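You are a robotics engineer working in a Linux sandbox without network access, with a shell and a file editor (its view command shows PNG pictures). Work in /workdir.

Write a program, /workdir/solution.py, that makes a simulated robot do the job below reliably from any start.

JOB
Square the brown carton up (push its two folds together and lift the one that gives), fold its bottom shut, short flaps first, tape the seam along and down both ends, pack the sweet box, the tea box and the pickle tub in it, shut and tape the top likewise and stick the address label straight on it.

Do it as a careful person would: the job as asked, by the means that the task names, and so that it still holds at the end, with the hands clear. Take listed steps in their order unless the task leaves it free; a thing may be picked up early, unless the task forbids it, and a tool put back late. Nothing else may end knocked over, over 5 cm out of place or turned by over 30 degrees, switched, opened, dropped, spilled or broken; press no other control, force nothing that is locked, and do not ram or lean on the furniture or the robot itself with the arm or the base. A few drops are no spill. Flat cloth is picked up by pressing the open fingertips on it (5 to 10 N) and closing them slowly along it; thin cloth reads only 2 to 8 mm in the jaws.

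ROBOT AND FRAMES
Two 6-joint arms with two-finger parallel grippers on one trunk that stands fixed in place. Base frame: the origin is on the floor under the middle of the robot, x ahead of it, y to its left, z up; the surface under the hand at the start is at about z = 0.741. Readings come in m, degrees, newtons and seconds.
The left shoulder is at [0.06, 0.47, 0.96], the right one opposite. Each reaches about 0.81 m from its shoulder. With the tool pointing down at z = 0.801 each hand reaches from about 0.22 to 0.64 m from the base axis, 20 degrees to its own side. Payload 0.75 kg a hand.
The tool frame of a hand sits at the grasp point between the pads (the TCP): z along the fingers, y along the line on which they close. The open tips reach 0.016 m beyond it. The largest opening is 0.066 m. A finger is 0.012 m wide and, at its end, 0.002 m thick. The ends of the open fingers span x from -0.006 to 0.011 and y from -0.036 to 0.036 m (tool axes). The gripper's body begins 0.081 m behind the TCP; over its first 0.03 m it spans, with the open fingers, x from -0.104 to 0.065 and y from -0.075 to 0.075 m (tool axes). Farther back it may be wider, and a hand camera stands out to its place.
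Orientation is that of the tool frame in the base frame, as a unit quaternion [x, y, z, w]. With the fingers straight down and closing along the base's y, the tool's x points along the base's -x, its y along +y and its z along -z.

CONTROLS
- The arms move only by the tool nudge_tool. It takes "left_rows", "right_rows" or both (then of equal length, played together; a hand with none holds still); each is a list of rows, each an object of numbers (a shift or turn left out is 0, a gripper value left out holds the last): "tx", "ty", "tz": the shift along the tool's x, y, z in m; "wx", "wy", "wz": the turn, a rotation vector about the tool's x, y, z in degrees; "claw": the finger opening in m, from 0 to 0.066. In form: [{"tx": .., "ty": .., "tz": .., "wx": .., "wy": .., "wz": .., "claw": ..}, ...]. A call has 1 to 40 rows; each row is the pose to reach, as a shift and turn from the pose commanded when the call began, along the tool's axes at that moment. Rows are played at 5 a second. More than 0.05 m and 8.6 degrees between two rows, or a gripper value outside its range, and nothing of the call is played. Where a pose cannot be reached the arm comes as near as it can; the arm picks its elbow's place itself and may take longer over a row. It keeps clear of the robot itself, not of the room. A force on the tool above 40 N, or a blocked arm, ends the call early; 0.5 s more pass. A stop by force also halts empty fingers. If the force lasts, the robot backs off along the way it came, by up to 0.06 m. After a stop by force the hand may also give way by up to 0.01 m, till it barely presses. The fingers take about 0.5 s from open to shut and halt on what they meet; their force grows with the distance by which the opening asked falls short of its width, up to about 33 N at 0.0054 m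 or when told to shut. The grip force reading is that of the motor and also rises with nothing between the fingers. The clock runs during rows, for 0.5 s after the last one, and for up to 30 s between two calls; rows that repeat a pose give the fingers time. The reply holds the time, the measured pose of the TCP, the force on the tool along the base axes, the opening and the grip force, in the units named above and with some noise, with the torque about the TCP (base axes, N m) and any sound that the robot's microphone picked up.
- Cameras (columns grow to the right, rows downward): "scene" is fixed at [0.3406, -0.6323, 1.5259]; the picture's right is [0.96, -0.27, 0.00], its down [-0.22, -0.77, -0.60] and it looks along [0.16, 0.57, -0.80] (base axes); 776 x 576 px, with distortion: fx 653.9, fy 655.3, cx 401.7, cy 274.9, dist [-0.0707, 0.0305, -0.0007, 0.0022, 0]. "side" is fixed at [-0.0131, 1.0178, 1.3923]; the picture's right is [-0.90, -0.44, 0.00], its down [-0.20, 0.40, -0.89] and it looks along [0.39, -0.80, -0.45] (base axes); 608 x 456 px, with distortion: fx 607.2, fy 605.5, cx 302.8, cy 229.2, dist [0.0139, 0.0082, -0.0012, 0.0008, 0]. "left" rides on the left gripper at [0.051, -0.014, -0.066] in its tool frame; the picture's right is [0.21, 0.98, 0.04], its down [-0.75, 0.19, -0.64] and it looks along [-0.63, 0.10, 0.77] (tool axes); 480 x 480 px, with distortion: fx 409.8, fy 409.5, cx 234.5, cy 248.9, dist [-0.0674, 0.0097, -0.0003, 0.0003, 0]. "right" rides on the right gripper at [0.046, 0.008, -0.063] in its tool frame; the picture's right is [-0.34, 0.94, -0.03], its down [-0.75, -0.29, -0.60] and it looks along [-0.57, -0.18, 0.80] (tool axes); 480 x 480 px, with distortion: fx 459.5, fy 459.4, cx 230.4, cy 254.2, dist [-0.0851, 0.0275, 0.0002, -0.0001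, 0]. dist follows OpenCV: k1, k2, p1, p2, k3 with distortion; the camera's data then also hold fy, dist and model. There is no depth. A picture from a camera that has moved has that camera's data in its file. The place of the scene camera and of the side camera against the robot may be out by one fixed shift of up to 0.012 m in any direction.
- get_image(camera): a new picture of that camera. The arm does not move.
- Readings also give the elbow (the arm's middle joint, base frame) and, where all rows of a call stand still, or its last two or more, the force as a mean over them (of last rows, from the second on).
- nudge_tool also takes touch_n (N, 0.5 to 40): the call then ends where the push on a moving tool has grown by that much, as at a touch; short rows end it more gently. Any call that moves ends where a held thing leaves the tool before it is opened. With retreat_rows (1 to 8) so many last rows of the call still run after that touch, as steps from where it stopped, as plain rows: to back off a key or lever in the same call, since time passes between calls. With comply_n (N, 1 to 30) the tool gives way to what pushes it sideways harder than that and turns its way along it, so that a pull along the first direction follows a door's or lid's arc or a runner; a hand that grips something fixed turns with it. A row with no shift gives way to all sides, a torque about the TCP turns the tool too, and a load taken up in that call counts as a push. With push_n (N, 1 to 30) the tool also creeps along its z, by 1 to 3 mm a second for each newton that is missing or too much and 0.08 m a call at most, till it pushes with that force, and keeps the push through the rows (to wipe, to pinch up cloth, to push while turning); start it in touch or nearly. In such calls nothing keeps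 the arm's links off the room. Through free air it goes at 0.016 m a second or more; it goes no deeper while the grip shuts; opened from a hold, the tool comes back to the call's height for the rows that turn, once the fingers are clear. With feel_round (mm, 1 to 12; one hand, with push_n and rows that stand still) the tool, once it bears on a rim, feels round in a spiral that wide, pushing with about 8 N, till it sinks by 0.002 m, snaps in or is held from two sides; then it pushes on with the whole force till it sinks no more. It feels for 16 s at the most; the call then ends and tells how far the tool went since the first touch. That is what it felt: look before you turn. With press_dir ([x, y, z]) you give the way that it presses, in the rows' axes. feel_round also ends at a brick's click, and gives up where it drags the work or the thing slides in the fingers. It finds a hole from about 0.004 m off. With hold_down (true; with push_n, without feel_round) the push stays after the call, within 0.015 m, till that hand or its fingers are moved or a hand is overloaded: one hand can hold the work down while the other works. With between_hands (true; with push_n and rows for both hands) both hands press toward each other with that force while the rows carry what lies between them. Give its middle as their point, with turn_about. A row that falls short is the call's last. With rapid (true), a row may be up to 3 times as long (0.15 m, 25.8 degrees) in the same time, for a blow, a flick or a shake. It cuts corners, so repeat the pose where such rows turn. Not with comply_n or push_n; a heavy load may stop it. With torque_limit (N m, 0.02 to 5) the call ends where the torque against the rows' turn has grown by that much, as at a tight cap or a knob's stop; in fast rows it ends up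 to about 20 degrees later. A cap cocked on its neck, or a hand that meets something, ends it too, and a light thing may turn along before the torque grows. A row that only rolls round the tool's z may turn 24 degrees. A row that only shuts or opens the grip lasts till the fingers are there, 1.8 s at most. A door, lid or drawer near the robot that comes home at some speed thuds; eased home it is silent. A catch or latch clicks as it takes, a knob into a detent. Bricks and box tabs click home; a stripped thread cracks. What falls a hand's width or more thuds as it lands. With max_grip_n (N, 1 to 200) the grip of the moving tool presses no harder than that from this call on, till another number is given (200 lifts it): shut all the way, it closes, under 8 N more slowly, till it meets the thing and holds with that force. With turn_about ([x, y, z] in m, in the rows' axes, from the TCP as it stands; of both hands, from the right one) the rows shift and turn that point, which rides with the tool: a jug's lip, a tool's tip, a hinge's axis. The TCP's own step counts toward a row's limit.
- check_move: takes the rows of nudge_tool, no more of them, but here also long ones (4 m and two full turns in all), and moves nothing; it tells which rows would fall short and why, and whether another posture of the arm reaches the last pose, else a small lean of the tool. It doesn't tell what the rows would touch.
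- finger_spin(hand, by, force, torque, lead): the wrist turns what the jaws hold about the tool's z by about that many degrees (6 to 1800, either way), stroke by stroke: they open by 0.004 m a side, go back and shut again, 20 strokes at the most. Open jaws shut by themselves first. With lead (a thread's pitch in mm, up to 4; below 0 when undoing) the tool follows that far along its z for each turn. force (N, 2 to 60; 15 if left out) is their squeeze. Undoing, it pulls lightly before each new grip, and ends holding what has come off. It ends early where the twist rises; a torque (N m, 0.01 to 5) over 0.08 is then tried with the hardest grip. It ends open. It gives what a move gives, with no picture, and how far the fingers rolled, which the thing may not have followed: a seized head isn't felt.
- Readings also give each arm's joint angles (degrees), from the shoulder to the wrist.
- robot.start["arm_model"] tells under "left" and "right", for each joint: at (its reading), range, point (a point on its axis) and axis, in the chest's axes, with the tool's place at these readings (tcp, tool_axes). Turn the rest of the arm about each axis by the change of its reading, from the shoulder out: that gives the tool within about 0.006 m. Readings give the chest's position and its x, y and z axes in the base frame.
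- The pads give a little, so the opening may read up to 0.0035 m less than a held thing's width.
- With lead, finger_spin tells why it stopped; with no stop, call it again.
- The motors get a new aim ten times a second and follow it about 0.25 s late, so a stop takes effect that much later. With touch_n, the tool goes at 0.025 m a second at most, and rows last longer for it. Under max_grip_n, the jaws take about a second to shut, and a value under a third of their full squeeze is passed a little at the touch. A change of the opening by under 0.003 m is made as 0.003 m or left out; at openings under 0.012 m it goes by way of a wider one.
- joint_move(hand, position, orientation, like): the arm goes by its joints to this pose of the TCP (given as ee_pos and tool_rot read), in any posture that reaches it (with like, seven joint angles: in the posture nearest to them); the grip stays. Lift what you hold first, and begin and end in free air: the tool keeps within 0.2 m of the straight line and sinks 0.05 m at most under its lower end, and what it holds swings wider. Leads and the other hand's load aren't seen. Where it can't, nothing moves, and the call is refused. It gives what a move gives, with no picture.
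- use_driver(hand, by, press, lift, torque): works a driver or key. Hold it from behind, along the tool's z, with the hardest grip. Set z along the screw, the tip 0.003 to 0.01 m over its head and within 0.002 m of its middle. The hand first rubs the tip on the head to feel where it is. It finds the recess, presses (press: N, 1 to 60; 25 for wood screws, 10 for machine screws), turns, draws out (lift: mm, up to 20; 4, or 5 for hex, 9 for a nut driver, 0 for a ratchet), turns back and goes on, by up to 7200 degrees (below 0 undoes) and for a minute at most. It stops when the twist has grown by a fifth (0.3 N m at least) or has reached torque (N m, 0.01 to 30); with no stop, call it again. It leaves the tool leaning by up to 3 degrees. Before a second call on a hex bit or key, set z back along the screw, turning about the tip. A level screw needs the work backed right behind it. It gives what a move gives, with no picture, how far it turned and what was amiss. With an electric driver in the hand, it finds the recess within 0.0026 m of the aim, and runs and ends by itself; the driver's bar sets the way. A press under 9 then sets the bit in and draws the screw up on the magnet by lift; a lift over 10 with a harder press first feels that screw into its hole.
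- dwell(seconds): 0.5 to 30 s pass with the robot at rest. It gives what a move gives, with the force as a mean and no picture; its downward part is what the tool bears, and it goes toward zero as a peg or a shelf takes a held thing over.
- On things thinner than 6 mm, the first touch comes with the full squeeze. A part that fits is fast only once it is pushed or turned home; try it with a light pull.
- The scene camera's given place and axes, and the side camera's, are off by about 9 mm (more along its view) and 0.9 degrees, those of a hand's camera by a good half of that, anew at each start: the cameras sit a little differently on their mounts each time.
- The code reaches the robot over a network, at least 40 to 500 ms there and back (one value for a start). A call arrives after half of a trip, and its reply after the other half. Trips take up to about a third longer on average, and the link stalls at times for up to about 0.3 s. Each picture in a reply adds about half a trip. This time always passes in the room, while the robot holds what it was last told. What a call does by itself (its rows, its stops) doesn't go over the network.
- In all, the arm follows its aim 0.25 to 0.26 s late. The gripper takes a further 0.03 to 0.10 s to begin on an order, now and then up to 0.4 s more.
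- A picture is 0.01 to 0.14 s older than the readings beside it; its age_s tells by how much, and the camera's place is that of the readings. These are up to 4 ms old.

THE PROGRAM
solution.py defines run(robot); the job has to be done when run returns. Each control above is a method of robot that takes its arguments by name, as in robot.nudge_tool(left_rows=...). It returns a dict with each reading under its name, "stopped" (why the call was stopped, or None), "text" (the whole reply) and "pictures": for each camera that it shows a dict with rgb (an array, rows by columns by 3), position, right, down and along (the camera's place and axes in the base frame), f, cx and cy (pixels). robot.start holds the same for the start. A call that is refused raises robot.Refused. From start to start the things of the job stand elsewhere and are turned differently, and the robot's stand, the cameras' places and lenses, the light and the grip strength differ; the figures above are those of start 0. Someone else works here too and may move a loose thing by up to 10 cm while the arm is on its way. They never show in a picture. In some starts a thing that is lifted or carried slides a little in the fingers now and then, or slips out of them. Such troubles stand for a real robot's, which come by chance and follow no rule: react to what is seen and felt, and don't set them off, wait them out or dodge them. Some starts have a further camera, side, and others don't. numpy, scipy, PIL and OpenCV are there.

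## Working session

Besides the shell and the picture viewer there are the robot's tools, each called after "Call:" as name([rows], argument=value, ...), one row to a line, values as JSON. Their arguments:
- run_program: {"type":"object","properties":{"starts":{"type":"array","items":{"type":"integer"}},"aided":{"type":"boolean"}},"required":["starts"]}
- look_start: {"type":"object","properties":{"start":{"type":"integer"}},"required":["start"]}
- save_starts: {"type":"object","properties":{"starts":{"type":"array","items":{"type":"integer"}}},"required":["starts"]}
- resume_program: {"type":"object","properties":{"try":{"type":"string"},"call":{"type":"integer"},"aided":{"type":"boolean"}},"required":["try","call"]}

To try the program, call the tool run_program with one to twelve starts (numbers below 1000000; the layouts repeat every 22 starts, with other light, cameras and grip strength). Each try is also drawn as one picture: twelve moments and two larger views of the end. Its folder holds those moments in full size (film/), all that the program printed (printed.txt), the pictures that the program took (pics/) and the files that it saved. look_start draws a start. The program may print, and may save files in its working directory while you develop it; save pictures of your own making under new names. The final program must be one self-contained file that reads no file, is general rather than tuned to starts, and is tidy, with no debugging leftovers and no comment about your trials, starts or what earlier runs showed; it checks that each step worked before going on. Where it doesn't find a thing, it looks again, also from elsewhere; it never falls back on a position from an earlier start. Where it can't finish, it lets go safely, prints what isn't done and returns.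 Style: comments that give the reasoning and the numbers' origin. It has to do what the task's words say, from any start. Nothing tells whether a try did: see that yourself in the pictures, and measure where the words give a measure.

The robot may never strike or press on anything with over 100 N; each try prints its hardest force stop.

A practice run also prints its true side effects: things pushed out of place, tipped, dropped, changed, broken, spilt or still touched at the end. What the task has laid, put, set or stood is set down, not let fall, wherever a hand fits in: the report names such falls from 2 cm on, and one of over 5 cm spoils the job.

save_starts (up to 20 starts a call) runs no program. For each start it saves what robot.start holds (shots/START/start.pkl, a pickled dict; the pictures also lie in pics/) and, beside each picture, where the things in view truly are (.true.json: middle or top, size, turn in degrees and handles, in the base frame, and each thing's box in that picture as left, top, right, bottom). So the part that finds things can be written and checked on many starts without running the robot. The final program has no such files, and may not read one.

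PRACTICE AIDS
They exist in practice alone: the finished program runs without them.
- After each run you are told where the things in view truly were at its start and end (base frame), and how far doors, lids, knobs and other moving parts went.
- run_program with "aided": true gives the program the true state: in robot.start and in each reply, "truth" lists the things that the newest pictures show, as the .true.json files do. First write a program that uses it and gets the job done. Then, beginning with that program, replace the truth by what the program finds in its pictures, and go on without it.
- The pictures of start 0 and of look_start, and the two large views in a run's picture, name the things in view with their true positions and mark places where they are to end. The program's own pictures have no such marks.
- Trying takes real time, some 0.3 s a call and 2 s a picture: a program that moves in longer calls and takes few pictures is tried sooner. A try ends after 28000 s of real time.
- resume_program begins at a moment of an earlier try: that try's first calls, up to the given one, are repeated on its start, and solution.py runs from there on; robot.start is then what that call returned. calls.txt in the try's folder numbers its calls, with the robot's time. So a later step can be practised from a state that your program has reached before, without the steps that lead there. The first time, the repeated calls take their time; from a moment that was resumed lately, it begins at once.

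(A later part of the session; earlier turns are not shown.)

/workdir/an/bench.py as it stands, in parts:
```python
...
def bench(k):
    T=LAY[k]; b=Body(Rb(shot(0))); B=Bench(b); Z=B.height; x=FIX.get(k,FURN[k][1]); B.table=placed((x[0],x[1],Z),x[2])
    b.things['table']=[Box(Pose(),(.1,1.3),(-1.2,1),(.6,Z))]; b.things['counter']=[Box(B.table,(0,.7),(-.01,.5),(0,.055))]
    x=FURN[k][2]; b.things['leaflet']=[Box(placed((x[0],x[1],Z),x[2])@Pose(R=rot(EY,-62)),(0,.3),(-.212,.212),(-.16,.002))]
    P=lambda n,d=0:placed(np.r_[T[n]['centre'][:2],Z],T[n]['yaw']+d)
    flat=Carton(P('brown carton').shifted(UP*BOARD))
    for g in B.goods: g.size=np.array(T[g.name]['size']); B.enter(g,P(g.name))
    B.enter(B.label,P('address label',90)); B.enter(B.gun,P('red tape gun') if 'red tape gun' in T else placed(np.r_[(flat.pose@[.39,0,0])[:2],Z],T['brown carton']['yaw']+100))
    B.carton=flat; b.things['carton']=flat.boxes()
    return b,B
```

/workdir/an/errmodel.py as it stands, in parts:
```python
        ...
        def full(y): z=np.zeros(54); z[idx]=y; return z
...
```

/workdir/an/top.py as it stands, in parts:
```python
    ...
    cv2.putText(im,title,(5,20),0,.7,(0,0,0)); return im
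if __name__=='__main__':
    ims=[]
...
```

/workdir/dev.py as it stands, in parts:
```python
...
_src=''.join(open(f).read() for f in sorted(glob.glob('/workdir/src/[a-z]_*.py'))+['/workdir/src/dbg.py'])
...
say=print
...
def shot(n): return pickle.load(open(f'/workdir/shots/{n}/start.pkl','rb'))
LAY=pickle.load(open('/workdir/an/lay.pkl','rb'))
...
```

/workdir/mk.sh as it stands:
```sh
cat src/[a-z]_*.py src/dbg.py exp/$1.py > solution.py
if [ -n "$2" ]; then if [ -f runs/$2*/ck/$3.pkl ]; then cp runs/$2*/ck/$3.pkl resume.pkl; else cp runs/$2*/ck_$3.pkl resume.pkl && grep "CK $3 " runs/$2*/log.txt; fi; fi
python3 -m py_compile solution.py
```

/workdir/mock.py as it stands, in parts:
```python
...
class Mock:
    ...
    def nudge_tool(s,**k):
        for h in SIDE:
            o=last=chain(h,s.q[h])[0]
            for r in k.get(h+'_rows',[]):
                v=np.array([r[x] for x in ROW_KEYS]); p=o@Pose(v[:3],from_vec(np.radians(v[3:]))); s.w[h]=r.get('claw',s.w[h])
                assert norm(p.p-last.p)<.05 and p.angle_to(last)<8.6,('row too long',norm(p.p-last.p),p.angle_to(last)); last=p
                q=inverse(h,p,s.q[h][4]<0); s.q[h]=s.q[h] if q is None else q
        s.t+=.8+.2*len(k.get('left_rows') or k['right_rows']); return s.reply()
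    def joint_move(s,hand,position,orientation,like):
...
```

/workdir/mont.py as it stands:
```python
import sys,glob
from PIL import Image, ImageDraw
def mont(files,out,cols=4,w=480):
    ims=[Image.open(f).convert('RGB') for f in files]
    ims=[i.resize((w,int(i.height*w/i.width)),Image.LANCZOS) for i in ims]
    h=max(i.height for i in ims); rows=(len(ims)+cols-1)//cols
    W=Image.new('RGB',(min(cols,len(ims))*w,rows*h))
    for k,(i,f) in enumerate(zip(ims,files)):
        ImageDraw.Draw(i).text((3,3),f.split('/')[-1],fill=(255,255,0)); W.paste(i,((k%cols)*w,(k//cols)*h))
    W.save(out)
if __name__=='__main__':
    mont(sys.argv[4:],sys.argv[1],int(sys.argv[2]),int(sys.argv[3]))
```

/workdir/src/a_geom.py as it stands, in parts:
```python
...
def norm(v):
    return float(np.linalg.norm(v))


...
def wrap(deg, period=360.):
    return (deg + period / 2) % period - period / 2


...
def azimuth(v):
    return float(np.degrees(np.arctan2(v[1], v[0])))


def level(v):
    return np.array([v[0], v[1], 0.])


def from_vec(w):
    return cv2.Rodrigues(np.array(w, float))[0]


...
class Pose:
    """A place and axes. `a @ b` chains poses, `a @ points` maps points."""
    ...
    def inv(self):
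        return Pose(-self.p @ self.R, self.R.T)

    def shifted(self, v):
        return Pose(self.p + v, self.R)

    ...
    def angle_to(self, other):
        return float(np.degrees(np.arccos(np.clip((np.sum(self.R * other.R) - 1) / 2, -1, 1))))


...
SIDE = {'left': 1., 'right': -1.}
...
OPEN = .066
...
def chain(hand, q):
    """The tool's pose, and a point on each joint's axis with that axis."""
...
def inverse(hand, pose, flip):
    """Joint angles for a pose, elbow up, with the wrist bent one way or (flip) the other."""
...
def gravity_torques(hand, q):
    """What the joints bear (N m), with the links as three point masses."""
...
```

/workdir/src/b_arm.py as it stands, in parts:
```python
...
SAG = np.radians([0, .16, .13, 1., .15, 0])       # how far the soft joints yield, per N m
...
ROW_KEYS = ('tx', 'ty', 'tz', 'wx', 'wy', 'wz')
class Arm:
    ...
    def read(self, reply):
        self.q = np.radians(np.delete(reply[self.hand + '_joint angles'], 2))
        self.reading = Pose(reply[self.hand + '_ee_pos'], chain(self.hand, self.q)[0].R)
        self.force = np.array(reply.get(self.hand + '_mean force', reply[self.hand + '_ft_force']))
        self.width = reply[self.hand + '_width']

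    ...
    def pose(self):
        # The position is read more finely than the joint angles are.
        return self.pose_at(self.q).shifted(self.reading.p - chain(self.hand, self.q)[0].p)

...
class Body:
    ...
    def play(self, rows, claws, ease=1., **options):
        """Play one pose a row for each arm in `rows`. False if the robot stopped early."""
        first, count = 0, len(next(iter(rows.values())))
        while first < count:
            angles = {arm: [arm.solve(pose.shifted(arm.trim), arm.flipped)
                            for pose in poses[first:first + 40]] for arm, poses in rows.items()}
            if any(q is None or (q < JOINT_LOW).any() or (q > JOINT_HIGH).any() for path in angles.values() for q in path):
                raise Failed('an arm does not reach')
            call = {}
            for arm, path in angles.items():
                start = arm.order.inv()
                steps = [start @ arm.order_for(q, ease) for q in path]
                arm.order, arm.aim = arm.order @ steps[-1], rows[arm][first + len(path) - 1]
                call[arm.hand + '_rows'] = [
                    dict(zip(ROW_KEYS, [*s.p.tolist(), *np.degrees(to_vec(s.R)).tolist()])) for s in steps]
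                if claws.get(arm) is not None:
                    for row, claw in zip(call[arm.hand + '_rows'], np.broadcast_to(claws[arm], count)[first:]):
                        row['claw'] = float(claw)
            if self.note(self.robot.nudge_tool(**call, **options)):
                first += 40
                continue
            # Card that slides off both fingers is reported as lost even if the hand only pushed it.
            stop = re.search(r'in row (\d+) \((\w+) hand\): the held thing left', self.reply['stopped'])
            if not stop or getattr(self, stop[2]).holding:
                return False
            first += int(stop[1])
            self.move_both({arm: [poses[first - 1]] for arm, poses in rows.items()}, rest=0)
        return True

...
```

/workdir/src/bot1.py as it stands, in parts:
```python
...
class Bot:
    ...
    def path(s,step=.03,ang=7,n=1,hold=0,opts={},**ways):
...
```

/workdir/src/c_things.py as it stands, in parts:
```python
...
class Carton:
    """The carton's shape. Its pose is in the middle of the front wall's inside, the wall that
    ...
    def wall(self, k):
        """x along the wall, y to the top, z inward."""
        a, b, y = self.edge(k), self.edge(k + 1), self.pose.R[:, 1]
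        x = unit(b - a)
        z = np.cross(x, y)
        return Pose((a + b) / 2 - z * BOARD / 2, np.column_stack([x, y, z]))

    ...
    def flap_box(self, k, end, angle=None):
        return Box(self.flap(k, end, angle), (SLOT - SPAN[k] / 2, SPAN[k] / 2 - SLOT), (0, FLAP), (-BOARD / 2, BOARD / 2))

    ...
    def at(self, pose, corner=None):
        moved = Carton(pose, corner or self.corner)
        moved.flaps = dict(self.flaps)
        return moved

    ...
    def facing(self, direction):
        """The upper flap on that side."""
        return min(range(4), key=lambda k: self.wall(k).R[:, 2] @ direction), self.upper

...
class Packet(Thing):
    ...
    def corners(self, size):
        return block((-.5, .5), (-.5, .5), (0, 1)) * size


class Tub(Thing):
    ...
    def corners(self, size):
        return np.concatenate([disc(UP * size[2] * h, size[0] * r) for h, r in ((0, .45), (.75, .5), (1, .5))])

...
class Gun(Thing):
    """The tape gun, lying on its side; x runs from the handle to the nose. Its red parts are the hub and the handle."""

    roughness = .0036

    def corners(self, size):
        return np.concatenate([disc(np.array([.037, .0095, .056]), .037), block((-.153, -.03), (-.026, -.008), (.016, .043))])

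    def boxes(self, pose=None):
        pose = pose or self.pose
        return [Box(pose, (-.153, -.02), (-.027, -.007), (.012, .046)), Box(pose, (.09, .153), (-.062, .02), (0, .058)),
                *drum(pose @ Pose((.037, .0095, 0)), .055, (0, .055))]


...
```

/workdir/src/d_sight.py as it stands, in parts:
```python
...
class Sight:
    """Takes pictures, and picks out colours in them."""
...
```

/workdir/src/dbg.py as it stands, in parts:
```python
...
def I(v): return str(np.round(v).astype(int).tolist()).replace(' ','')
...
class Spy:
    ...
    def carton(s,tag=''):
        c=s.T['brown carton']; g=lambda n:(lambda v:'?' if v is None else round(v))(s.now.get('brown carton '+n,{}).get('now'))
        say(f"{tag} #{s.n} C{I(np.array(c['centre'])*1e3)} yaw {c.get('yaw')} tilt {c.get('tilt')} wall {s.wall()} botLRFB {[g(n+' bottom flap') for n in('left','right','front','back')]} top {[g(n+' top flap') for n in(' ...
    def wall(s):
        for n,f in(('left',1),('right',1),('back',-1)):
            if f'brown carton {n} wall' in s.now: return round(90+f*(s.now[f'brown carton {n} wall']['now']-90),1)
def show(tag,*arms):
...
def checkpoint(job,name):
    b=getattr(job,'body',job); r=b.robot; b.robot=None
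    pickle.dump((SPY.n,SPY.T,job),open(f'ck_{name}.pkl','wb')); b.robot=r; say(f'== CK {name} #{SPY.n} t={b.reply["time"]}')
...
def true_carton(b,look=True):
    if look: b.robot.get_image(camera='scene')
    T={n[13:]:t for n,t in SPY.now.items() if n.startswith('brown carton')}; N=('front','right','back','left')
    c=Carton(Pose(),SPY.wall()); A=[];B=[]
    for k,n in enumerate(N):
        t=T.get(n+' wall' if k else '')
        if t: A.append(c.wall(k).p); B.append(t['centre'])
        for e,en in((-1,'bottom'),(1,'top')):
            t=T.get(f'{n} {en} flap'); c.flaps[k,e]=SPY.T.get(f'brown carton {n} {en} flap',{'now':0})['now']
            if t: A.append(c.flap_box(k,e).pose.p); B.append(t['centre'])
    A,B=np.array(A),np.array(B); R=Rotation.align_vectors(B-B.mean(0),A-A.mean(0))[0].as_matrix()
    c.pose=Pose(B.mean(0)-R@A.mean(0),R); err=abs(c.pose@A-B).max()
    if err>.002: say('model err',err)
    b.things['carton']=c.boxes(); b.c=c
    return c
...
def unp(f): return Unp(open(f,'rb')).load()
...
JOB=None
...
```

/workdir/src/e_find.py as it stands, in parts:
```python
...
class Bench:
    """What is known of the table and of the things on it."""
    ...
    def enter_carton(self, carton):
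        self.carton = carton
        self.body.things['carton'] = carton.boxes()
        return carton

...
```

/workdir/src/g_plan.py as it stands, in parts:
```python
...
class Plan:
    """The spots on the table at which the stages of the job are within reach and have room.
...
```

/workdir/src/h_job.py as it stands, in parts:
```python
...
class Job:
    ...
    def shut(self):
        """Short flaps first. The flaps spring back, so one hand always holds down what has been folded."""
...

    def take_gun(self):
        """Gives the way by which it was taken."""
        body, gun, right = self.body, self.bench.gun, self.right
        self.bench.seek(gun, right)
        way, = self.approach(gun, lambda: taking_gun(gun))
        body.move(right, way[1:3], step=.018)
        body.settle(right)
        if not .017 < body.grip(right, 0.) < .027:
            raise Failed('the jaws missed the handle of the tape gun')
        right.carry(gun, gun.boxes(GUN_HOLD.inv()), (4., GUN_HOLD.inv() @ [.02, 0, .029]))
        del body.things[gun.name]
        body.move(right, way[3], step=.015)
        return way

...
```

```bash
cd /workdir && cat src/g_plan.py
```

```text
# ======================================================================== where to work

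class Plan:
    """The spots on the table at which the stages of the job are within reach and have room.

    The goods do not count as obstacles: those that are in the way are put aside.
    """

    def __init__(self, bench):
        self.bench, self.body = bench, bench.body
        self.loose = [*CARD, *(good.name for good in bench.goods)]
        self.swept = []             # boxes that the hands and the carton will pass through

    def spots(self, x, y, yaw, spans=(.12, .2, 30)):
        """Spots round the given one, the nearest first; a turn of 7.5 degrees counts as 2 cm."""
        steps = np.array([.02, .02, 7.5])
        grid = itertools.product(*(range(-n, n + 1) for n in np.round(spans / steps).astype(int)))
        return [placed((x + dx, y + dy, self.bench.height), yaw + turn) for dx, dy, turn in sorted(grid, key=norm) * steps]

    def stands_free(self, boxes, overhang, gap):
        points = np.concatenate([box.skin(.04) for box in boxes])
        return ((self.bench.table.inv() @ points)[:, 0].min() > -overhang
                and self.body.solids(without=['table', *self.loose]).distance(points).min() > gap)

    def trial(self, cartons, moves, overhang, gap):
        """What is swept if the carton takes these shapes and the hands make these moves; None where they cannot."""
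        swept = [box for carton in cartons for box in carton.boxes()]
        if not self.stands_free(swept, overhang, gap):
            return None
        self.body.things['carton'] = swept
        try:
            paths = [(move, self.body.choose(move, self.loose[1:], alone=True, enough=.006)[0]) for move in moves]
        except Failed:
            return None
        return lambda: swept + [box for move, path in paths for q in path for box in
                                arm_boxes(move.hand, q, move.opening) + [b.moved(chain(move.hand, q)[0]) for b in move.load]]

    def find(self, what, spots, cartons, moves, overhang=-.012, gap=.012):
        """The first spot that will do, if possible also when the carton comes to stand a little off it."""
        fallback = []
        for spot in spots:
            swept = self.trial(cartons(spot), moves(spot), overhang, gap)
            if swept:
                slips = [placed(shift, 0) @ spot @ placed((0, 0, 0), turn) for shift, turn in (((.01, .01, 0), 4), ((.01, -.01, 0), -4), ((-.012, 0, 0), 0))]
                count = sum(bool(self.trial(cartons(spot), moves(slip), overhang, gap)) for slip in slips)
                fallback.append((count, spot, swept))
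                if count == len(slips) or len(fallback) == 12:
                    break
        if not fallback:
            raise Failed(f'there is no room on the table to {what}')
        _, spot, swept = max(fallback, key=lambda found: found[0])
        self.dbg = max(f[0] for f in fallback)
        self.swept += swept()
        return spot

    def shutting(self, lid, rest):
        yield far_short(lid)
        yield pressing_lid(lid, 'left', 0, .05, .05, (60, 52))
        yield taping(lid, self.bench.gun)
        yield from (near_short(lid), far_long(lid, rest), near_long(lid, rest))

    def make(self):
        bench, flat = self.bench, self.bench.carton
        x = max(.4, (bench.table @ [0, -bench.table.p[1], 0])[0] + .14)
        self.bottom = self.find('shut the bottom', self.spots(x, -.06, -25), lambda s: [standing(s)], lambda s: self.shutting(standing(s).lid, 0))
        yield 'bottom', self.bottom

        def squaring(spot):
            yield creasing(bent(spot, 90).lid)
            yield from (raising(None, spot), bending(spot), carrying(bent(spot, 90), standing(self.bottom), 'right', (FRONT, BACK), .014))

        self.bend = self.find('square the carton', self.spots(x, -.06, -65), lambda s: [bent(s, c) for c in (33, 90, 135)], squaring, .02)
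        yield 'bend', self.bend

        def opening(spot):
            lying = flat.at(spot @ FLAT_MIDDLE.inv())
            yield from (popping(lying), stopping(lying), raising(flat.at(lying.pose, 20), self.bend))
            yield from (dragging(flat, spot, hand) for hand in SIDE if not lies_at(flat, spot))

        self.flat = self.find('open the carton', [flat.pose @ FLAT_MIDDLE] + self.spots(x + .04, -.16, -72),
                              lambda s: [flat.at(pose) for pose in sliding(flat, s)[2:]], opening, .07, .002)
        yield 'flat', self.flat

        def finishing(spot):
            lid = standing(spot, upper=TOP).lid
            yield from self.shutting(lid, -45)
            yield taking_label(bench.label, 'left')

        self.top = self.find('shut the top', self.spots(x, -.04, -25), lambda s: [standing(s, upper=TOP)],
                             finishing)
        yield 'top', self.top

        def filling(spot):
            carton = standing(spot, upper=TOP)
            yield from (packing(carton.lid, good, place) for good, place in zip(bench.goods, (1, -1, 0)))
            yield from (splaying(carton.lid, hand) for hand in SIDE)
            yield from (turning(standing(self.bottom), carton, hand) for hand in SIDE)
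            yield carrying(carton, standing(self.top, upper=TOP), 'left', (LEFT,), 0)

        self.fill = self.find('fill the carton', self.spots(*self.top.p[:2], azimuth(self.top.R[:, 0])), lambda s: [splayed(s)], filling, .035, .008)
        yield 'fill', self.fill
        bench.enter_carton(flat)
        self.keep_out = Solids([b for b in self.swept if b.pose.p[2] - np.abs(b.pose.R[2]) @ b.half < bench.height + .07])
```

```bash
cd /workdir && sed -n '/^class Sight/,$p' src/d_sight.py && sed -n '/^class View/,/^class Edges/p' src/d_sight.py | head -60 && cat last.sh py
```

```text
class Sight:
    """Takes pictures, and picks out colours in them."""

    def __init__(self, body):
        self.body = body
        self.casts = {}         # each camera's colour cast
        self.wood = 0.          # the yellowest that the table gets
        self.mounts = {arm: arm.reading.inv() @ told_pose(body.reply['pictures'][arm.hand]) for arm in body.arms}

    def picture(self, arm=None):
        name = arm.hand if arm else 'scene'
        return View(self.body.robot.get_image(camera=name)['pictures'][name], self.body, arm)

    def look(self, arm, target, distance, swerve=0., dip=60., roll=None):
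        """A picture of `target` by the hand's camera, as nearly as the arm can from the given side.

        swerve: how far the view's heading departs from that of the arm; roll: 180 has the camera under the hand.
        """
        body, side, options = self.body, SIDE[arm.hand], []
        rolls = [(abs(d) * 5e-5, roll + d) for d in (0, -20, 20)] if roll is not None else [(0, r) for r in range(45, 360, 45)]
        for turn, lower, (cost, r) in itertools.product((0, -15, 15, -30, 30), (0, 8, 16, 24, 32, -8), rolls):
            along = heading(azimuth(target - shoulder(arm.hand)) + side * (swerve + turn))
            along = along * cosd(dip - lower) - UP * sind(dip - lower)
            # The fingers fill the picture's lower corners, so the target is put above its middle.
            R = axes_zx(along, np.cross(along, UP)) @ rot(UP, side * r) @ rot(EX, -6)
            options.append((cost + abs(turn) * 1e-4 + abs(lower) * 1.5e-4, [Pose(target - along * distance, R) @ self.mounts[arm].inv()]))
        body.begin(Move(arm.hand, OPEN, options, load=arm.load, least=.015))
        return self.picture(arm)

    def learn_colours(self, views, card, wood):
        """From points that lie on the carton and on the bare table."""
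        def tones(view, points):
            return view.tones_at(view.pixels(points))[view.sees(points)]

        for arm in {view.arm for view in views}:
            seen = np.concatenate([tones(view, card) for view in views if view.arm is arm])
            self.casts[arm] = (np.median(seen, axis=0) - CARD_TONE) * [0, 1, 1]
        self.wood = np.percentile(np.concatenate([tones(view, wood) - self.casts[view.arm] for view in views])[:, 2], 96)

    def coloured(self, view, colour):
        """A mask of the pixels that have this colour."""
        light, red, yellow = cv2.split(cv2.GaussianBlur(view.tones, (0, 0), .7) - np.float32(self.casts.get(view.arm, 0)))
        lit = light > 3.2
        if colour == 'green':
            return lit & (red < .15 * yellow - .12) & (yellow > .06)
        if colour == 'pink':
            return lit & (red - yellow > .12) & (red > .1) & (red < .78)
        if colour == 'red':
            return lit & (red - .25 * yellow > .55)
        if colour == 'tape':
            return lit & (red > .17 + .2 * yellow) & (red < .6) & (yellow > .5)
        # The exposure follows the scene, so brightness is judged against that of wood and card.
        table = warm(view.tones)
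        light = light - (np.percentile(light[table], 70) if table.mean() > .02 else 4.9)
        if colour == 'white':
            return (np.abs(red) < .13) & (np.abs(yellow) < .16) & (light > -.1)
        # Yellow; where the lamp glares on it, it is nearly white.
        return lit & (red > -.03) & (red < .17 + .2 * yellow) & (np.maximum(yellow - self.wood, 0) / .14 + np.maximum(light, 0) / .33 > 1)

    def patches(self, view, colour, height):
        """For each patch of that colour: its outline in pixels, and the middle and area that it has if it lies at that height."""
        mask = cv2.morphologyEx(self.coloured(view, colour).astype(np.uint8), cv2.MORPH_CLOSE, np.ones((3, 3)))
        mask = cv2.morphologyEx(mask, cv2.MORPH_OPEN, np.ones((3, 3)))
        for contour in cv2.findContours(mask, cv2.RETR_EXTERNAL, cv2.CHAIN_APPROX_SIMPLE)[0]:
            if cv2.contourArea(contour) > 60:
                pixels = cv2.convexHull(contour)[:, 0].astype(float)
                shape = cv2.moments(view.ground(pixels, height)[:, :2].astype(np.float32) * 1e3)
                if shape['m00'] > 0:
                    yield pixels, np.array([shape['m10'], shape['m01']]) / shape['m00'] / 1e3, shape['m00'] / 1e6
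class View:
    """A picture, with the camera that took it. The camera's true pose follows the calibration as that improves."""

    def __init__(self, picture, body, arm=None):
        self.rgb, self.body, self.arm = picture['rgb'], body, arm
        self.told, self.q = told_pose(picture), arm and arm.q
        self.focal = np.array([picture['f'], picture.get('fy', picture['f'])])
        self.centre, self.dist = np.array([picture['cx'], picture['cy']]), picture.get('dist', np.zeros(5))
        self.size = np.array(self.rgb.shape[1::-1])
        # Logarithms: brightness, red against green, green against blue. Shade changes only the first.
        r, g, b = cv2.split(np.log(cv2.GaussianBlur(self.rgb.astype(np.float32), (0, 0), .6) + 6))
        self.tones = np.dstack([(r + g + b) / 3, r - g, g - b])
        # Of its own arm, a hand's camera sees the fingers and what they carry.
        self.robot = Solids(TRUNK + [b for a in body.arms for b in a.boxes()[len(BODY) * (a is arm):]])
        self.place()

    def place(self):
        errors = self.arm.errors[12:] if self.arm else self.body.scene_errors
        self.pose = self.told @ Pose(errors[:3], from_vec(errors[3:]))
        if self.arm:
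            self.pose = self.arm.pose_at(self.q) @ chain(self.arm.hand, self.q)[0].inv() @ self.pose

    def pixels(self, points):
        """Where the points appear. Those far outside the picture are put just outside it."""
        local = (points - self.pose.p) @ self.pose.R
        x, y = (np.clip(local[..., k] / np.maximum(local[..., 2], 1e-4), -1, 1) for k in (0, 1))
        k1, k2, p1, p2, _ = self.dist
        r = x * x + y * y
        scale = 1 + r * (k1 + r * k2) + 2 * (p1 * y + p2 * x)
        return np.stack([x * scale + p2 * r, y * scale + p1 * r], -1) * self.focal + self.centre

    def ground(self, pixels, height):
        """The points at that height which appear at the pixels."""
        flat = cv2.undistortPoints(((pixels - self.centre) / self.focal).reshape(-1, 1, 2), np.eye(3), np.array(self.dist))
        rays = np.column_stack([flat[:, 0], np.ones(len(flat))]) @ self.pose.R.T
        return self.pose.p + rays * ((height - self.pose.p[2]) / np.minimum(rays[:, 2:], -.05))

    def tones_at(self, pixels):
        flat = pixels.reshape(len(pixels), -1, 2).astype(np.float32)
        tones = cv2.remap(self.tones, flat, None, cv2.INTER_LINEAR, borderMode=cv2.BORDER_CONSTANT, borderValue=(np.nan,) * 3)
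        return tones.reshape(*pixels.shape[:-1], 3)

    def sees(self, points, boxes=(), margin=.003):
        """Whether each point lies in the picture, hidden neither by the robot nor by the boxes."""
        at = self.pixels(points)
        seen = ((at > 4) & (at < self.size - 5)).all(1) & ~self.robot.hide(self.pose.p, points, margin)
        return seen & ~Solids(boxes).hide(self.pose.p, points, -.0003) if len(boxes) else seen


def warm(tones):
    """Card, tape and wood, as against the robot, the floor and paper."""
    return (tones[..., 1] + tones[..., 2] > .18) & (tones[..., 1] > -.15) & (tones[..., 2] > .02)


def pale(tones):
    return (np.abs(tones[..., 1:]).max(-1) < .22) & (tones[..., 0] > 4.4)


@lru_cache(maxsize=None)
def rim(half_x, half_y):
D=$(ls -d runs/* | tail -1); echo $D; cat $D/log.txt | cut -c1-${2:-220}
[ -n "$1" ] && python3 mont.py v/a.png $1 ${3:-500} $(ls $D/p/*.png | tail -${4:-6})
#!/bin/sh
PYTHONPATH=/workdir:$PYTHONPATH exec python3 "$@"
```

```bash
cd /workdir && cat > an/dry.py <<'EOF'
"""kinematic dry run of the whole job on layouts, perception stubbed: ./py an/dry.py 0 1 2"""
import dev
from dev import *
from an.bench import bench
import traceback
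dev.QUIET='-v' not in sys.argv
class Mock:
    class Refused(Exception): pass
    def __init__(s):
        s.start=shot(0); s.q={h:np.radians(np.delete(s.start[h+'_joint angles'],2)) for h in SIDE}; s.w={h:OPEN for h in SIDE}; s.t=1; s.n=0; s.shut={h:0 for h in SIDE}
    def reply(s):
        r=dict(time=round(s.t,1),stopped=None,text='time:',pictures={},heard='rip snap'); s.n+=1
        for h in SIDE:
            q=s.q[h]+SAG*gravity_torques(h,s.q[h])
            r.update({h+'_joint angles':np.insert(np.degrees(q),2,0),h+'_ee_pos':chain(h,q)[0].p,h+'_ft_force':[0,0,0],h+'_width':max(s.w[h],s.shut[h])})
        return r
    def nudge_tool(s,**k):
        for h in SIDE:
            o=last=chain(h,s.q[h])[0]
            for r in k.get(h+'_rows',[]):
                v=np.array([r[x] for x in ROW_KEYS]); p=o@Pose(v[:3],from_vec(np.radians(v[3:])))
                if 'claw' in r:
                    s.w[h]=r['claw']; s.shut[h]=0
                    if r['claw']==0:
                        f=sys._getframe()
                        while f.f_code.co_name in('nudge_tool','play','move','grip'): f=f.f_back
                        n=f.f_code.co_name; s.shut[h]=f.f_locals['good'].size[1] if n=='take' else .0217 if n=='take_gun' else 0 if n in('begin','shut') else .0034
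                assert norm(p.p-last.p)<.05 and p.angle_to(last)<8.6,('row too long',norm(p.p-last.p),p.angle_to(last)); last=p
                q=inverse(h,p,s.q[h][4]<0); s.q[h]=s.q[h] if q is None else q
        s.t+=.8+.2*len(k.get('left_rows') or k['right_rows']); return s.reply()
    def joint_move(s,hand,position,orientation,like):
        s.q[hand]=inverse(hand,Pose(position,Rotation.from_quat(orientation).as_matrix()),like[5]<0); s.t+=2.5; return s.reply()
    def dwell(s,seconds): s.t+=seconds; return s.reply()
def track(self,views,shift=.015,corners=None,flaps=None):
    last=self.carton; c=last.at(last.pose,np.mean(corners) if corners else None)
    if corners and corners[0]>30: c.pose=c.pose.shifted(level(last.middle-c.middle))
    c.flaps.update({k:np.mean(v) if v[1]<100 else 88 for k,v in (flaps or {}).items()})
    return self.enter_carton(c)
Bench.track=track; Bench.confirm=lambda *a:True; Bench.spot=lambda *a:True; Bench.survey=lambda s:None; Sight.picture=lambda *a:None
exec(open('/workdir/an/dry_stubs.py').read())
def dry(k):
    b,B=bench(k); R=b.robot=Mock(); job=Job.__new__(Job); job.body=b; job.bench=B; job.left,job.right=b.arms
    out=[]; t0=time.time(); f=f'/tmp/plan{k}.pkl'
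    try:
        for j,(name,step) in enumerate(job.steps()):
            t=R.t
            if j==0 and '-c' in sys.argv and os.path.exists(f):
                job.plan=Plan(B); job.plan.__dict__.update(unp(f))
            else: step()
            if j==0: pickle.dump({a:v for a,v in job.plan.__dict__.items() if a not in('bench','body','swept')},open(f,'wb'))
            out.append(f'{R.t-t:.0f}')
        print(k,'OK',' '.join(out),f'| t={R.t:.0f} n={R.n} cpu={time.time()-t0:.0f}',flush=True)
    except Exception as e:
        tb=[x for x in traceback.extract_tb(e.__traceback__)][1:]; L=dev._src.split('\n')
        print(k,'FAIL',j,name,repr(e),'>'.join(x.name for x in tb),[L[x.lineno-1].strip()[:110] for x in tb if x.filename=='src' and x.name in Job.__dict__][-1:] if isinstance(e,Failed) else L[tb[-1].lineno-1],flush=True)
    return job
if __name__=='__main__':
    for k in [int(a) for a in sys.argv[1:] if a[0]!='-']: dry(k)
EOF
echo "" > an/dry_stubs.py
cat > exp/full.py <<'EOF'

MAKE=Job
STOP=None
def truth_carton(T):
    T={n[13:]:t for n,t in T.items() if n.startswith('brown carton')}; N=('front','right','back','left')
    w=next((90+f*(T[f'{n} wall']['now']-90) for n,f in(('left',1),('right',1),('back',-1)) if f'{n} wall' in T),None)
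    if w is None: return None
    c=Carton(Pose(),w); A=[];B=[]
    for k,n in enumerate(N):
        t=T.get(n+' wall' if k else '')
        if t: A.append(c.wall(k).p); B.append(t['centre'])
        for e,en in((-1,'bottom'),(1,'top')):
            t=T.get(f'{n} {en} flap'); c.flaps[k,e]=t['now'] if t else np.nan
            if t: A.append(c.flap_box(k,e).pose.p); B.append(t['centre'])
    A,B=np.array(A),np.array(B); R=Rotation.align_vectors(B-B.mean(0),A-A.mean(0))[0].as_matrix()
    c.pose=Pose(B.mean(0)-R@A.mean(0),R); return c
def merged(views):
    T={}
    for v in views: T.update(v.truth)
    return T
_picture=Sight.picture
def picture(self,arm=None):
    v=_picture(self,arm); v.n=SPY.n; v.truth=dict(SPY.now); return v
Sight.picture=picture
def gauge(): return getattr(JOB,'G',Pose())
_track=Bench.track
def track(self,views,shift=.015,corners=None,flaps=None):
    last=self.carton; t0=time.time(); c=_track(self,views,shift,corners,flaps); t=truth_carton(merged(views))
    os.makedirs('tr',exist_ok=True); pickle.dump(([v.n for v in views],[(v.rgb,v.told,v.q,v.arm and v.arm.hand,v.focal,v.centre,v.dist,v.pose,v.robot) for v in views],last,(shift,corners,flaps),t,gauge(),c),open(f'tr/{SPY.n}.pkl','wb'))
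    s=f'track #{SPY.n} v{len(views)} {time.time()-t0:.0f}s share {self.share:.2f}'
    if c: s+=f' moved {I((c.middle-last.middle)*1e3)} {wrap(azimuth(c.pose.R[:,0])-azimuth(last.pose.R[:,0]),180):.0f} corner {c.corner:.0f} flaps {I([c.flaps[k] for k in flaps or {}])}'
    if t:
        e=c or last; e=e.at(gauge()@e.pose); up=abs(e.pose.R[2,1])>.5
        s+=f' | ERR {I((e.middle-t.middle)*1e3)} {wrap(azimuth(e.pose.R[:,0])-azimuth(t.pose.R[:,0]),180):.1f} true corner {t.corner:.0f} tilt {np.degrees(np.arccos(min(1,abs(t.pose.R[2,1 if up else 2])))):.0f} flaps '+str([round(t.flaps[t.facing(-e.wall(k[0]).R[:,2])],0) for k in flaps or {}]).replace('.0','').replace(' ','')
    say(s); return c
Bench.track=track
def report(tag,thing,views,ok):
    t=merged(views).get({'tape gun':'red tape gun'}.get(thing.name,thing.name)); s=f'{tag} #{SPY.n} {thing.name} {ok}'
    if t and ok and hasattr(JOB,'G'):
        p=gauge()@thing.pose; s+=f' ERR {I((p.p-t["centre"])[:2]*1e3)} {wrap(azimuth(p.R[:,0])-t["yaw"]-90*(thing.name=="address label"),thing.period):.0f}'
    if hasattr(JOB,'G') or not ok: say(s)
    return ok
_spot=Bench.spot; Bench.spot=lambda s,thing,views:report('spot',thing,views,_spot(s,thing,views))
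_confirm=Bench.confirm; Bench.confirm=lambda s,thing,view:report('confirm',thing,[view],_confirm(s,thing,view))
def main(job):
    steps=job.steps()
    for k in range(getattr(job,'k',0),STOP or len(steps)):
        job.k=k; checkpoint(job,f's{k}'); say('--',steps[k][0]); steps[k][1]()
        if k==0:
            job.plan.swept=[]; t=truth_carton(SPY.T)
            if t: job.G=t.pose@job.bench.carton.pose.inv(); say('gauge',I((job.G@job.bench.carton.middle-job.bench.carton.middle)*1e3),round(azimuth(job.G.R[:,0]),1))
            say(' '.join(f'{n} {I([*s.p[:2]*1e3,azimuth(s.R[:,0])])}' for n,s in job.planned))
EOF
./py an/dry.py 0 -v 2>&1 | tail -5
```

```text
0 OK 0 51 37 71 14 86 94 44 31 28 30 30 15 84 90 58 | t=764 n=326 cpu=14
```

```bash
cd /workdir
sh mk.sh full && (OMP_NUM_THREADS=1 nohup ./py an/dry.py $(seq 1 21) > /tmp/dry.txt 2>&1 &)
```

```text
(no output)
```

Call:
run_program(starts=[0], aided=true)

```text
start 0: the program ran to its end; ended at 119 s after 72 calls; force stops 0; side effects: none; picture: runs/052_start0/film.png
truly, at the start (base frame, m): brown carton middle [0.477, -0.1, 0.743], turned -93.0 degrees; sweet box middle [0.367, 0.255, 0.76], turned -28.0 degrees; brown carton inside top [0.432, -0.098, 0.82], turned -93.0 degrees; tea box middle [0.37, 0.083, 0.762], turned 177.0 degrees; pickle tub middle [0.48, 0.294, 0.761], turned -135.0 degrees; address label middle [0.605, 0.148, 0.816], turned -93.0 degrees; brown carton left bottom flap middle [0.394, -0.066, 0.75], turned to 0.0 degrees (shut 90.0, open 0.0); brown carton front bottom flap middle [0.388, -0.096, 0.743], turned to 0.0 degrees (shut 90.0, open 0.0); brown carton back bottom flap middle [0.38, -0.245, 0.752], turned to 0.0 degrees (shut 90.0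, open 0.0); brown carton left wall middle [0.478, -0.07, 0.75], turned to 2.0 degrees (shut 90.0, open 0.0); brown carton right bottom flap middle [0.383, -0.276, 0.746], turned to -0.0 degrees (shut 90.0, open 0.0); brown carton back wall middle [0.469, -0.25, 0.752], turned to 178.0 degrees (shut 90.0, open 0.0); brown carton right wall middle [0.467, -0.28, 0.746], turned to 2.0 degrees (shut 90.0, open 0.0); brown carton left top flap middle [0.563, -0.075, 0.75], turned to 0.0 degrees (shut 90.0, open 0.0); brown carton front top flap middle [0.566, -0.105, 0.743], turned to 0.0 degrees (shut 90.0, open 0.0); brown carton back top flap middle [0.558, -0.255, 0.752], turned to 0.0 degrees (shut 90.0, open 0.0)
truly, at the end (base frame, m): brown carton middle [0.477, -0.1, 0.743], turned -93.0 degrees; sweet box middle [0.601, 0.296, 0.76], turned 163.0 degrees; brown carton inside top [0.432, -0.098, 0.82], turned -93.0 degrees; tea box middle [0.37, 0.083, 0.762], turned 177.0 degrees; pickle tub middle [0.48, 0.294, 0.761], turned -135.0 degrees; address label middle [0.605, 0.148, 0.816], turned -93.0 degrees; brown carton left bottom flap middle [0.394, -0.066, 0.75], turned to 0.0 degrees (shut 90.0, open 0.0); brown carton front bottom flap middle [0.388, -0.096, 0.743], turned to 0.0 degrees (shut 90.0, open 0.0); brown carton left wall middle [0.478, -0.07, 0.75], turned to 2.0 degrees (shut 90.0, open 0.0); label feeder middle [0.631, 0.147, 0.779], turned -93.0 degrees; brown carton left top flap middle [0.563, -0.075, 0.75], turned to 0.0 degrees (shut 90.0, open 0.0); brown carton front top flap middle [0.566, -0.105, 0.743], turned to 0.0 degrees (shut 90.0, open 0.0); red tape gun middle [0.468, -0.494, 0.77], turned 21.0 degrees
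truly, parts that move: brown carton left bottom flap turns from 90 (shut) to 0 (open) degrees: 0 at the start, 0 to 0 on the way, 0 at the end; brown carton front bottom flap turns from 90 (shut) to 0 (open) degrees: 0 at the start, 0 to 0 on the way, 0 at the end; brown carton back bottom flap turns from 90 (shut) to 0 (open) degrees: 0 at the start, 0 to 0 on the way, 0 at the end; brown carton left wall turns from 90 (shut) to 0 (open) degrees: 2 at the start, 2 to 2 on the way, 2 at the end; brown carton right bottom flap turns from 90 (shut) to 0 (open) degrees: -0 at the start, -0 to -0 on the way, -0 at the end; brown carton back wall turns from 90 (shut) to 0 (open) degrees: 178 at the start, 178 to 178 on the way, 178 at the end; brown carton right wall turns from 90 (shut) to 0 (open) degrees: 2 at the start, 2 to 2 on the way, 2 at the end; brown carton left top flap turns from 90 (shut) to 0 (open) degrees: 0 at the start, 0 to 0 on the way, 0 at the end
```

```bash
cd /workdir && sh last.sh; cut -c1-260 /tmp/dry.txt
```

```text
runs/052_start0
== CK s0 #0 t=0.0
-- finding the things
gauge [-3,-1,3] -0.4
bottom [455,-80,-32] bend [435,-60,-65] flat [475,-160,-72] top [435,-40,-25] fill [395,0,-3]
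== CK s1 #35 t=41.0
-- making room
confirm #38 sweet box False
spot #40 sweet box True ERR [1,-1] -0
confirm #42 sweet box True ERR [-4,2] 0
confirm #58 tea box False
spot #60 tea box True ERR [1,-1] -90
confirm #62 tea box False
spot #64 tea box True ERR [1,-2] -90
confirm #66 tea box False
spot #68 tea box True ERR [1,-2] -90
confirm #70 tea box False
spot #72 tea box True ERR [1,-2] -89
          ~~~~~~~~~~~^^
  File "solution.py", line 1834, in clear
    if not (any(self.put_aside(good, self.left, ready) for good in waiting)
            ~~~^^^^^^^^^^^^^^^^^^^^^^^^^^^^^^^^^^^^^^^^^^^^^^^^^^^^^^^^^^^^
  File "solution.py", line 1834, in <genexpr>
    if not (any(self.put_aside(good, self.left, ready) for good in waiting)
                ~~~~~~~~~~~~~~^^^^^^^^^^^^^^^^^^^^^^^^
  File "solution.py", line 1815, in put_aside
    self.take(good, arm, dip)
    ~~~~~~~~~^^^^^^^^^^^^^^^^
  File "solution.py", line 1780, in take
    (above, hold), = self.approach(good, lambda: taking(good, good.pose, arm.hand, dip))
                     ~~~~~~~~~~~~~^^^^^^^^^^^^^^^^^^^^^^^^^^^^^^^^^^^^^^^^^^^^^^^^^^^^^^
  File "solution.py", line 1774, in approach
    raise Failed(f'the {thing.name} cannot be made out from close by')
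<run_path>.Failed: the tea box cannot be made out from close by

real 144
1 FAIL 3 squaring it up NoRoom('the right arm finds no room for its move') square>begin>choose_why>choose ['way, hold = body.begin(raising(bench.carton, spot))']
2 FAIL 3 squaring it up NoRoom('the right arm finds no room for its move') square>begin>choose_why>choose ['way, hold = body.begin(raising(bench.carton, spot))']
3 OK 0 48 58 69 14 88 94 46 31 28 30 30 15 91 90 58 | t=791 n=339 cpu=21
4 FAIL 6 taping the bottom NoRoom('the right arm finds no room for its move') tape>take_gun>approach>begin>choose_why>choose ['way, *rest = self.body.begin(move())']
5 OK 0 23 57 69 14 86 93 47 31 28 30 30 15 87 93 58 | t=761 n=322 cpu=16
6 FAIL 3 squaring it up NoRoom('the right arm finds no room for its move') square>begin>choose_why>choose ['way, hold = body.begin(raising(bench.carton, spot))']
7 FAIL 2 opening the carton NoRoom('the left arm finds no room for its move') open_carton>drag>begin>choose_why>choose ['ways = {arm: body.begin(dragging(flat, self.plan.flat, arm.hand))[0] for arm in body.arms}']
8 FAIL 0 finding the things Failed('there is no room on the table to open the carton') prepare>make>find ['self.planned = list(self.plan.make())']
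9 FAIL 3 squaring it up NoRoom('the right arm finds no room for its move') square>begin>choose_why>choose ['way, hold = body.begin(raising(bench.carton, spot))']
```

```bash
cd /workdir && D=runs/052_start0/p; python3 mont.py v/a.png 4 400 $D/038_left.png $D/042_left.png $D/058_left.png $D/060_left.png; sed -n '/^def fit_outline/,/^class Sight/p' src/d_sight.py; ./py - <<'EOF'
from dev import *
for k in range(0,6): print(LAY[k]['tea box'])
EOF
```

```text
def fit_outline(sightings, corners, x, doubt, blinds):
    """Fit x so that corners(x) fill the convex outline of the pixels in each (view, pixels).

    Where the picture's border, the robot or one of the boxes `blinds` may cut the outline, the
    thing may be larger. Gives x, the usual miss (m) and how many whole outlines it rests on.
    """
    x, doubt, measures = np.array(x, float), np.array(doubt), []
    first = corners(x)
    for view, pixels in sightings:
        reach = pixels @ BEARINGS.T
        beyond = view.ground(pixels[reach.argmax(0)] + 3 * BEARINGS, first[:, 2].mean())
        measures.append((view, reach.max(0) + .5, view.sees(beyond, blinds), norm(first.mean(0) - view.pose.p) / view.focal[0]))

    def misses(change):
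        points = corners(x + change * doubt)
        over = [((view.pixels(points) @ BEARINGS.T).max(0) - reach, whole) for view, reach, whole, _ in measures]
        return np.concatenate([np.where(whole, d, np.minimum(d, 0)) for d, whole in over] + [3 * change])

    change = np.zeros(len(x))
    for scale in (10, 1.5):
        change = least_squares(misses, change, loss='cauchy' if scale < 2 else 'soft_l1', f_scale=scale, max_nfev=25).x
    whole = np.concatenate([m[2] for m in measures])
    metres = np.abs(misses(change)[:-len(x)]) * np.repeat([m[3] for m in measures], len(BEARINGS))
    return x + change * doubt, float(np.minimum(metres[whole], .006).mean()) if whole.any() else 1., whole.sum() / len(BEARINGS)


CARD_TONE = np.array([0, .19, .27])         # the carton's colour against white paper


class Sight:
{'name': 'tea box', 'centre': [0.37, 0.083, 0.762], 'size': [0.082, 0.051, 0.041], 'yaw': 177.0, 'tilt': 0, 'foot_top_z': [0.741, 0.782], 'box': [-13, -24, 80, 62]}
{'name': 'tea box', 'centre': [0.324, 0.076, 0.764], 'size': [0.076, 0.047, 0.038], 'yaw': 108.0, 'tilt': 0, 'foot_top_z': [0.745, 0.782]}
{'name': 'tea box', 'centre': [0.418, 0.049, 0.767], 'size': [0.085, 0.053, 0.042], 'yaw': -93.0, 'tilt': 0, 'foot_top_z': [0.746, 0.788], 'box': [244, 158, 345, 238]}
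{'name': 'tea box', 'centre': [0.41, 0.282, 0.767], 'size': [0.08, 0.05, 0.04], 'yaw': 162.0, 'tilt': 0, 'foot_top_z': [0.747, 0.787], 'box': [290, 132, 414, 254]}
{'name': 'tea box', 'centre': [0.613, 0.036, 0.764], 'size': [0.079, 0.049, 0.039], 'yaw': 155.0, 'tilt': 0, 'foot_top_z': [0.744, 0.784], 'box': [105, 301, 182, 388]}
{'name': 'tea box', 'centre': [0.459, 0.303, 0.76], 'size': [0.083, 0.052, 0.042], 'yaw': 101.0, 'tilt': 0, 'foot_top_z': [0.739, 0.781], 'box': [264, 156, 383, 240]}
```

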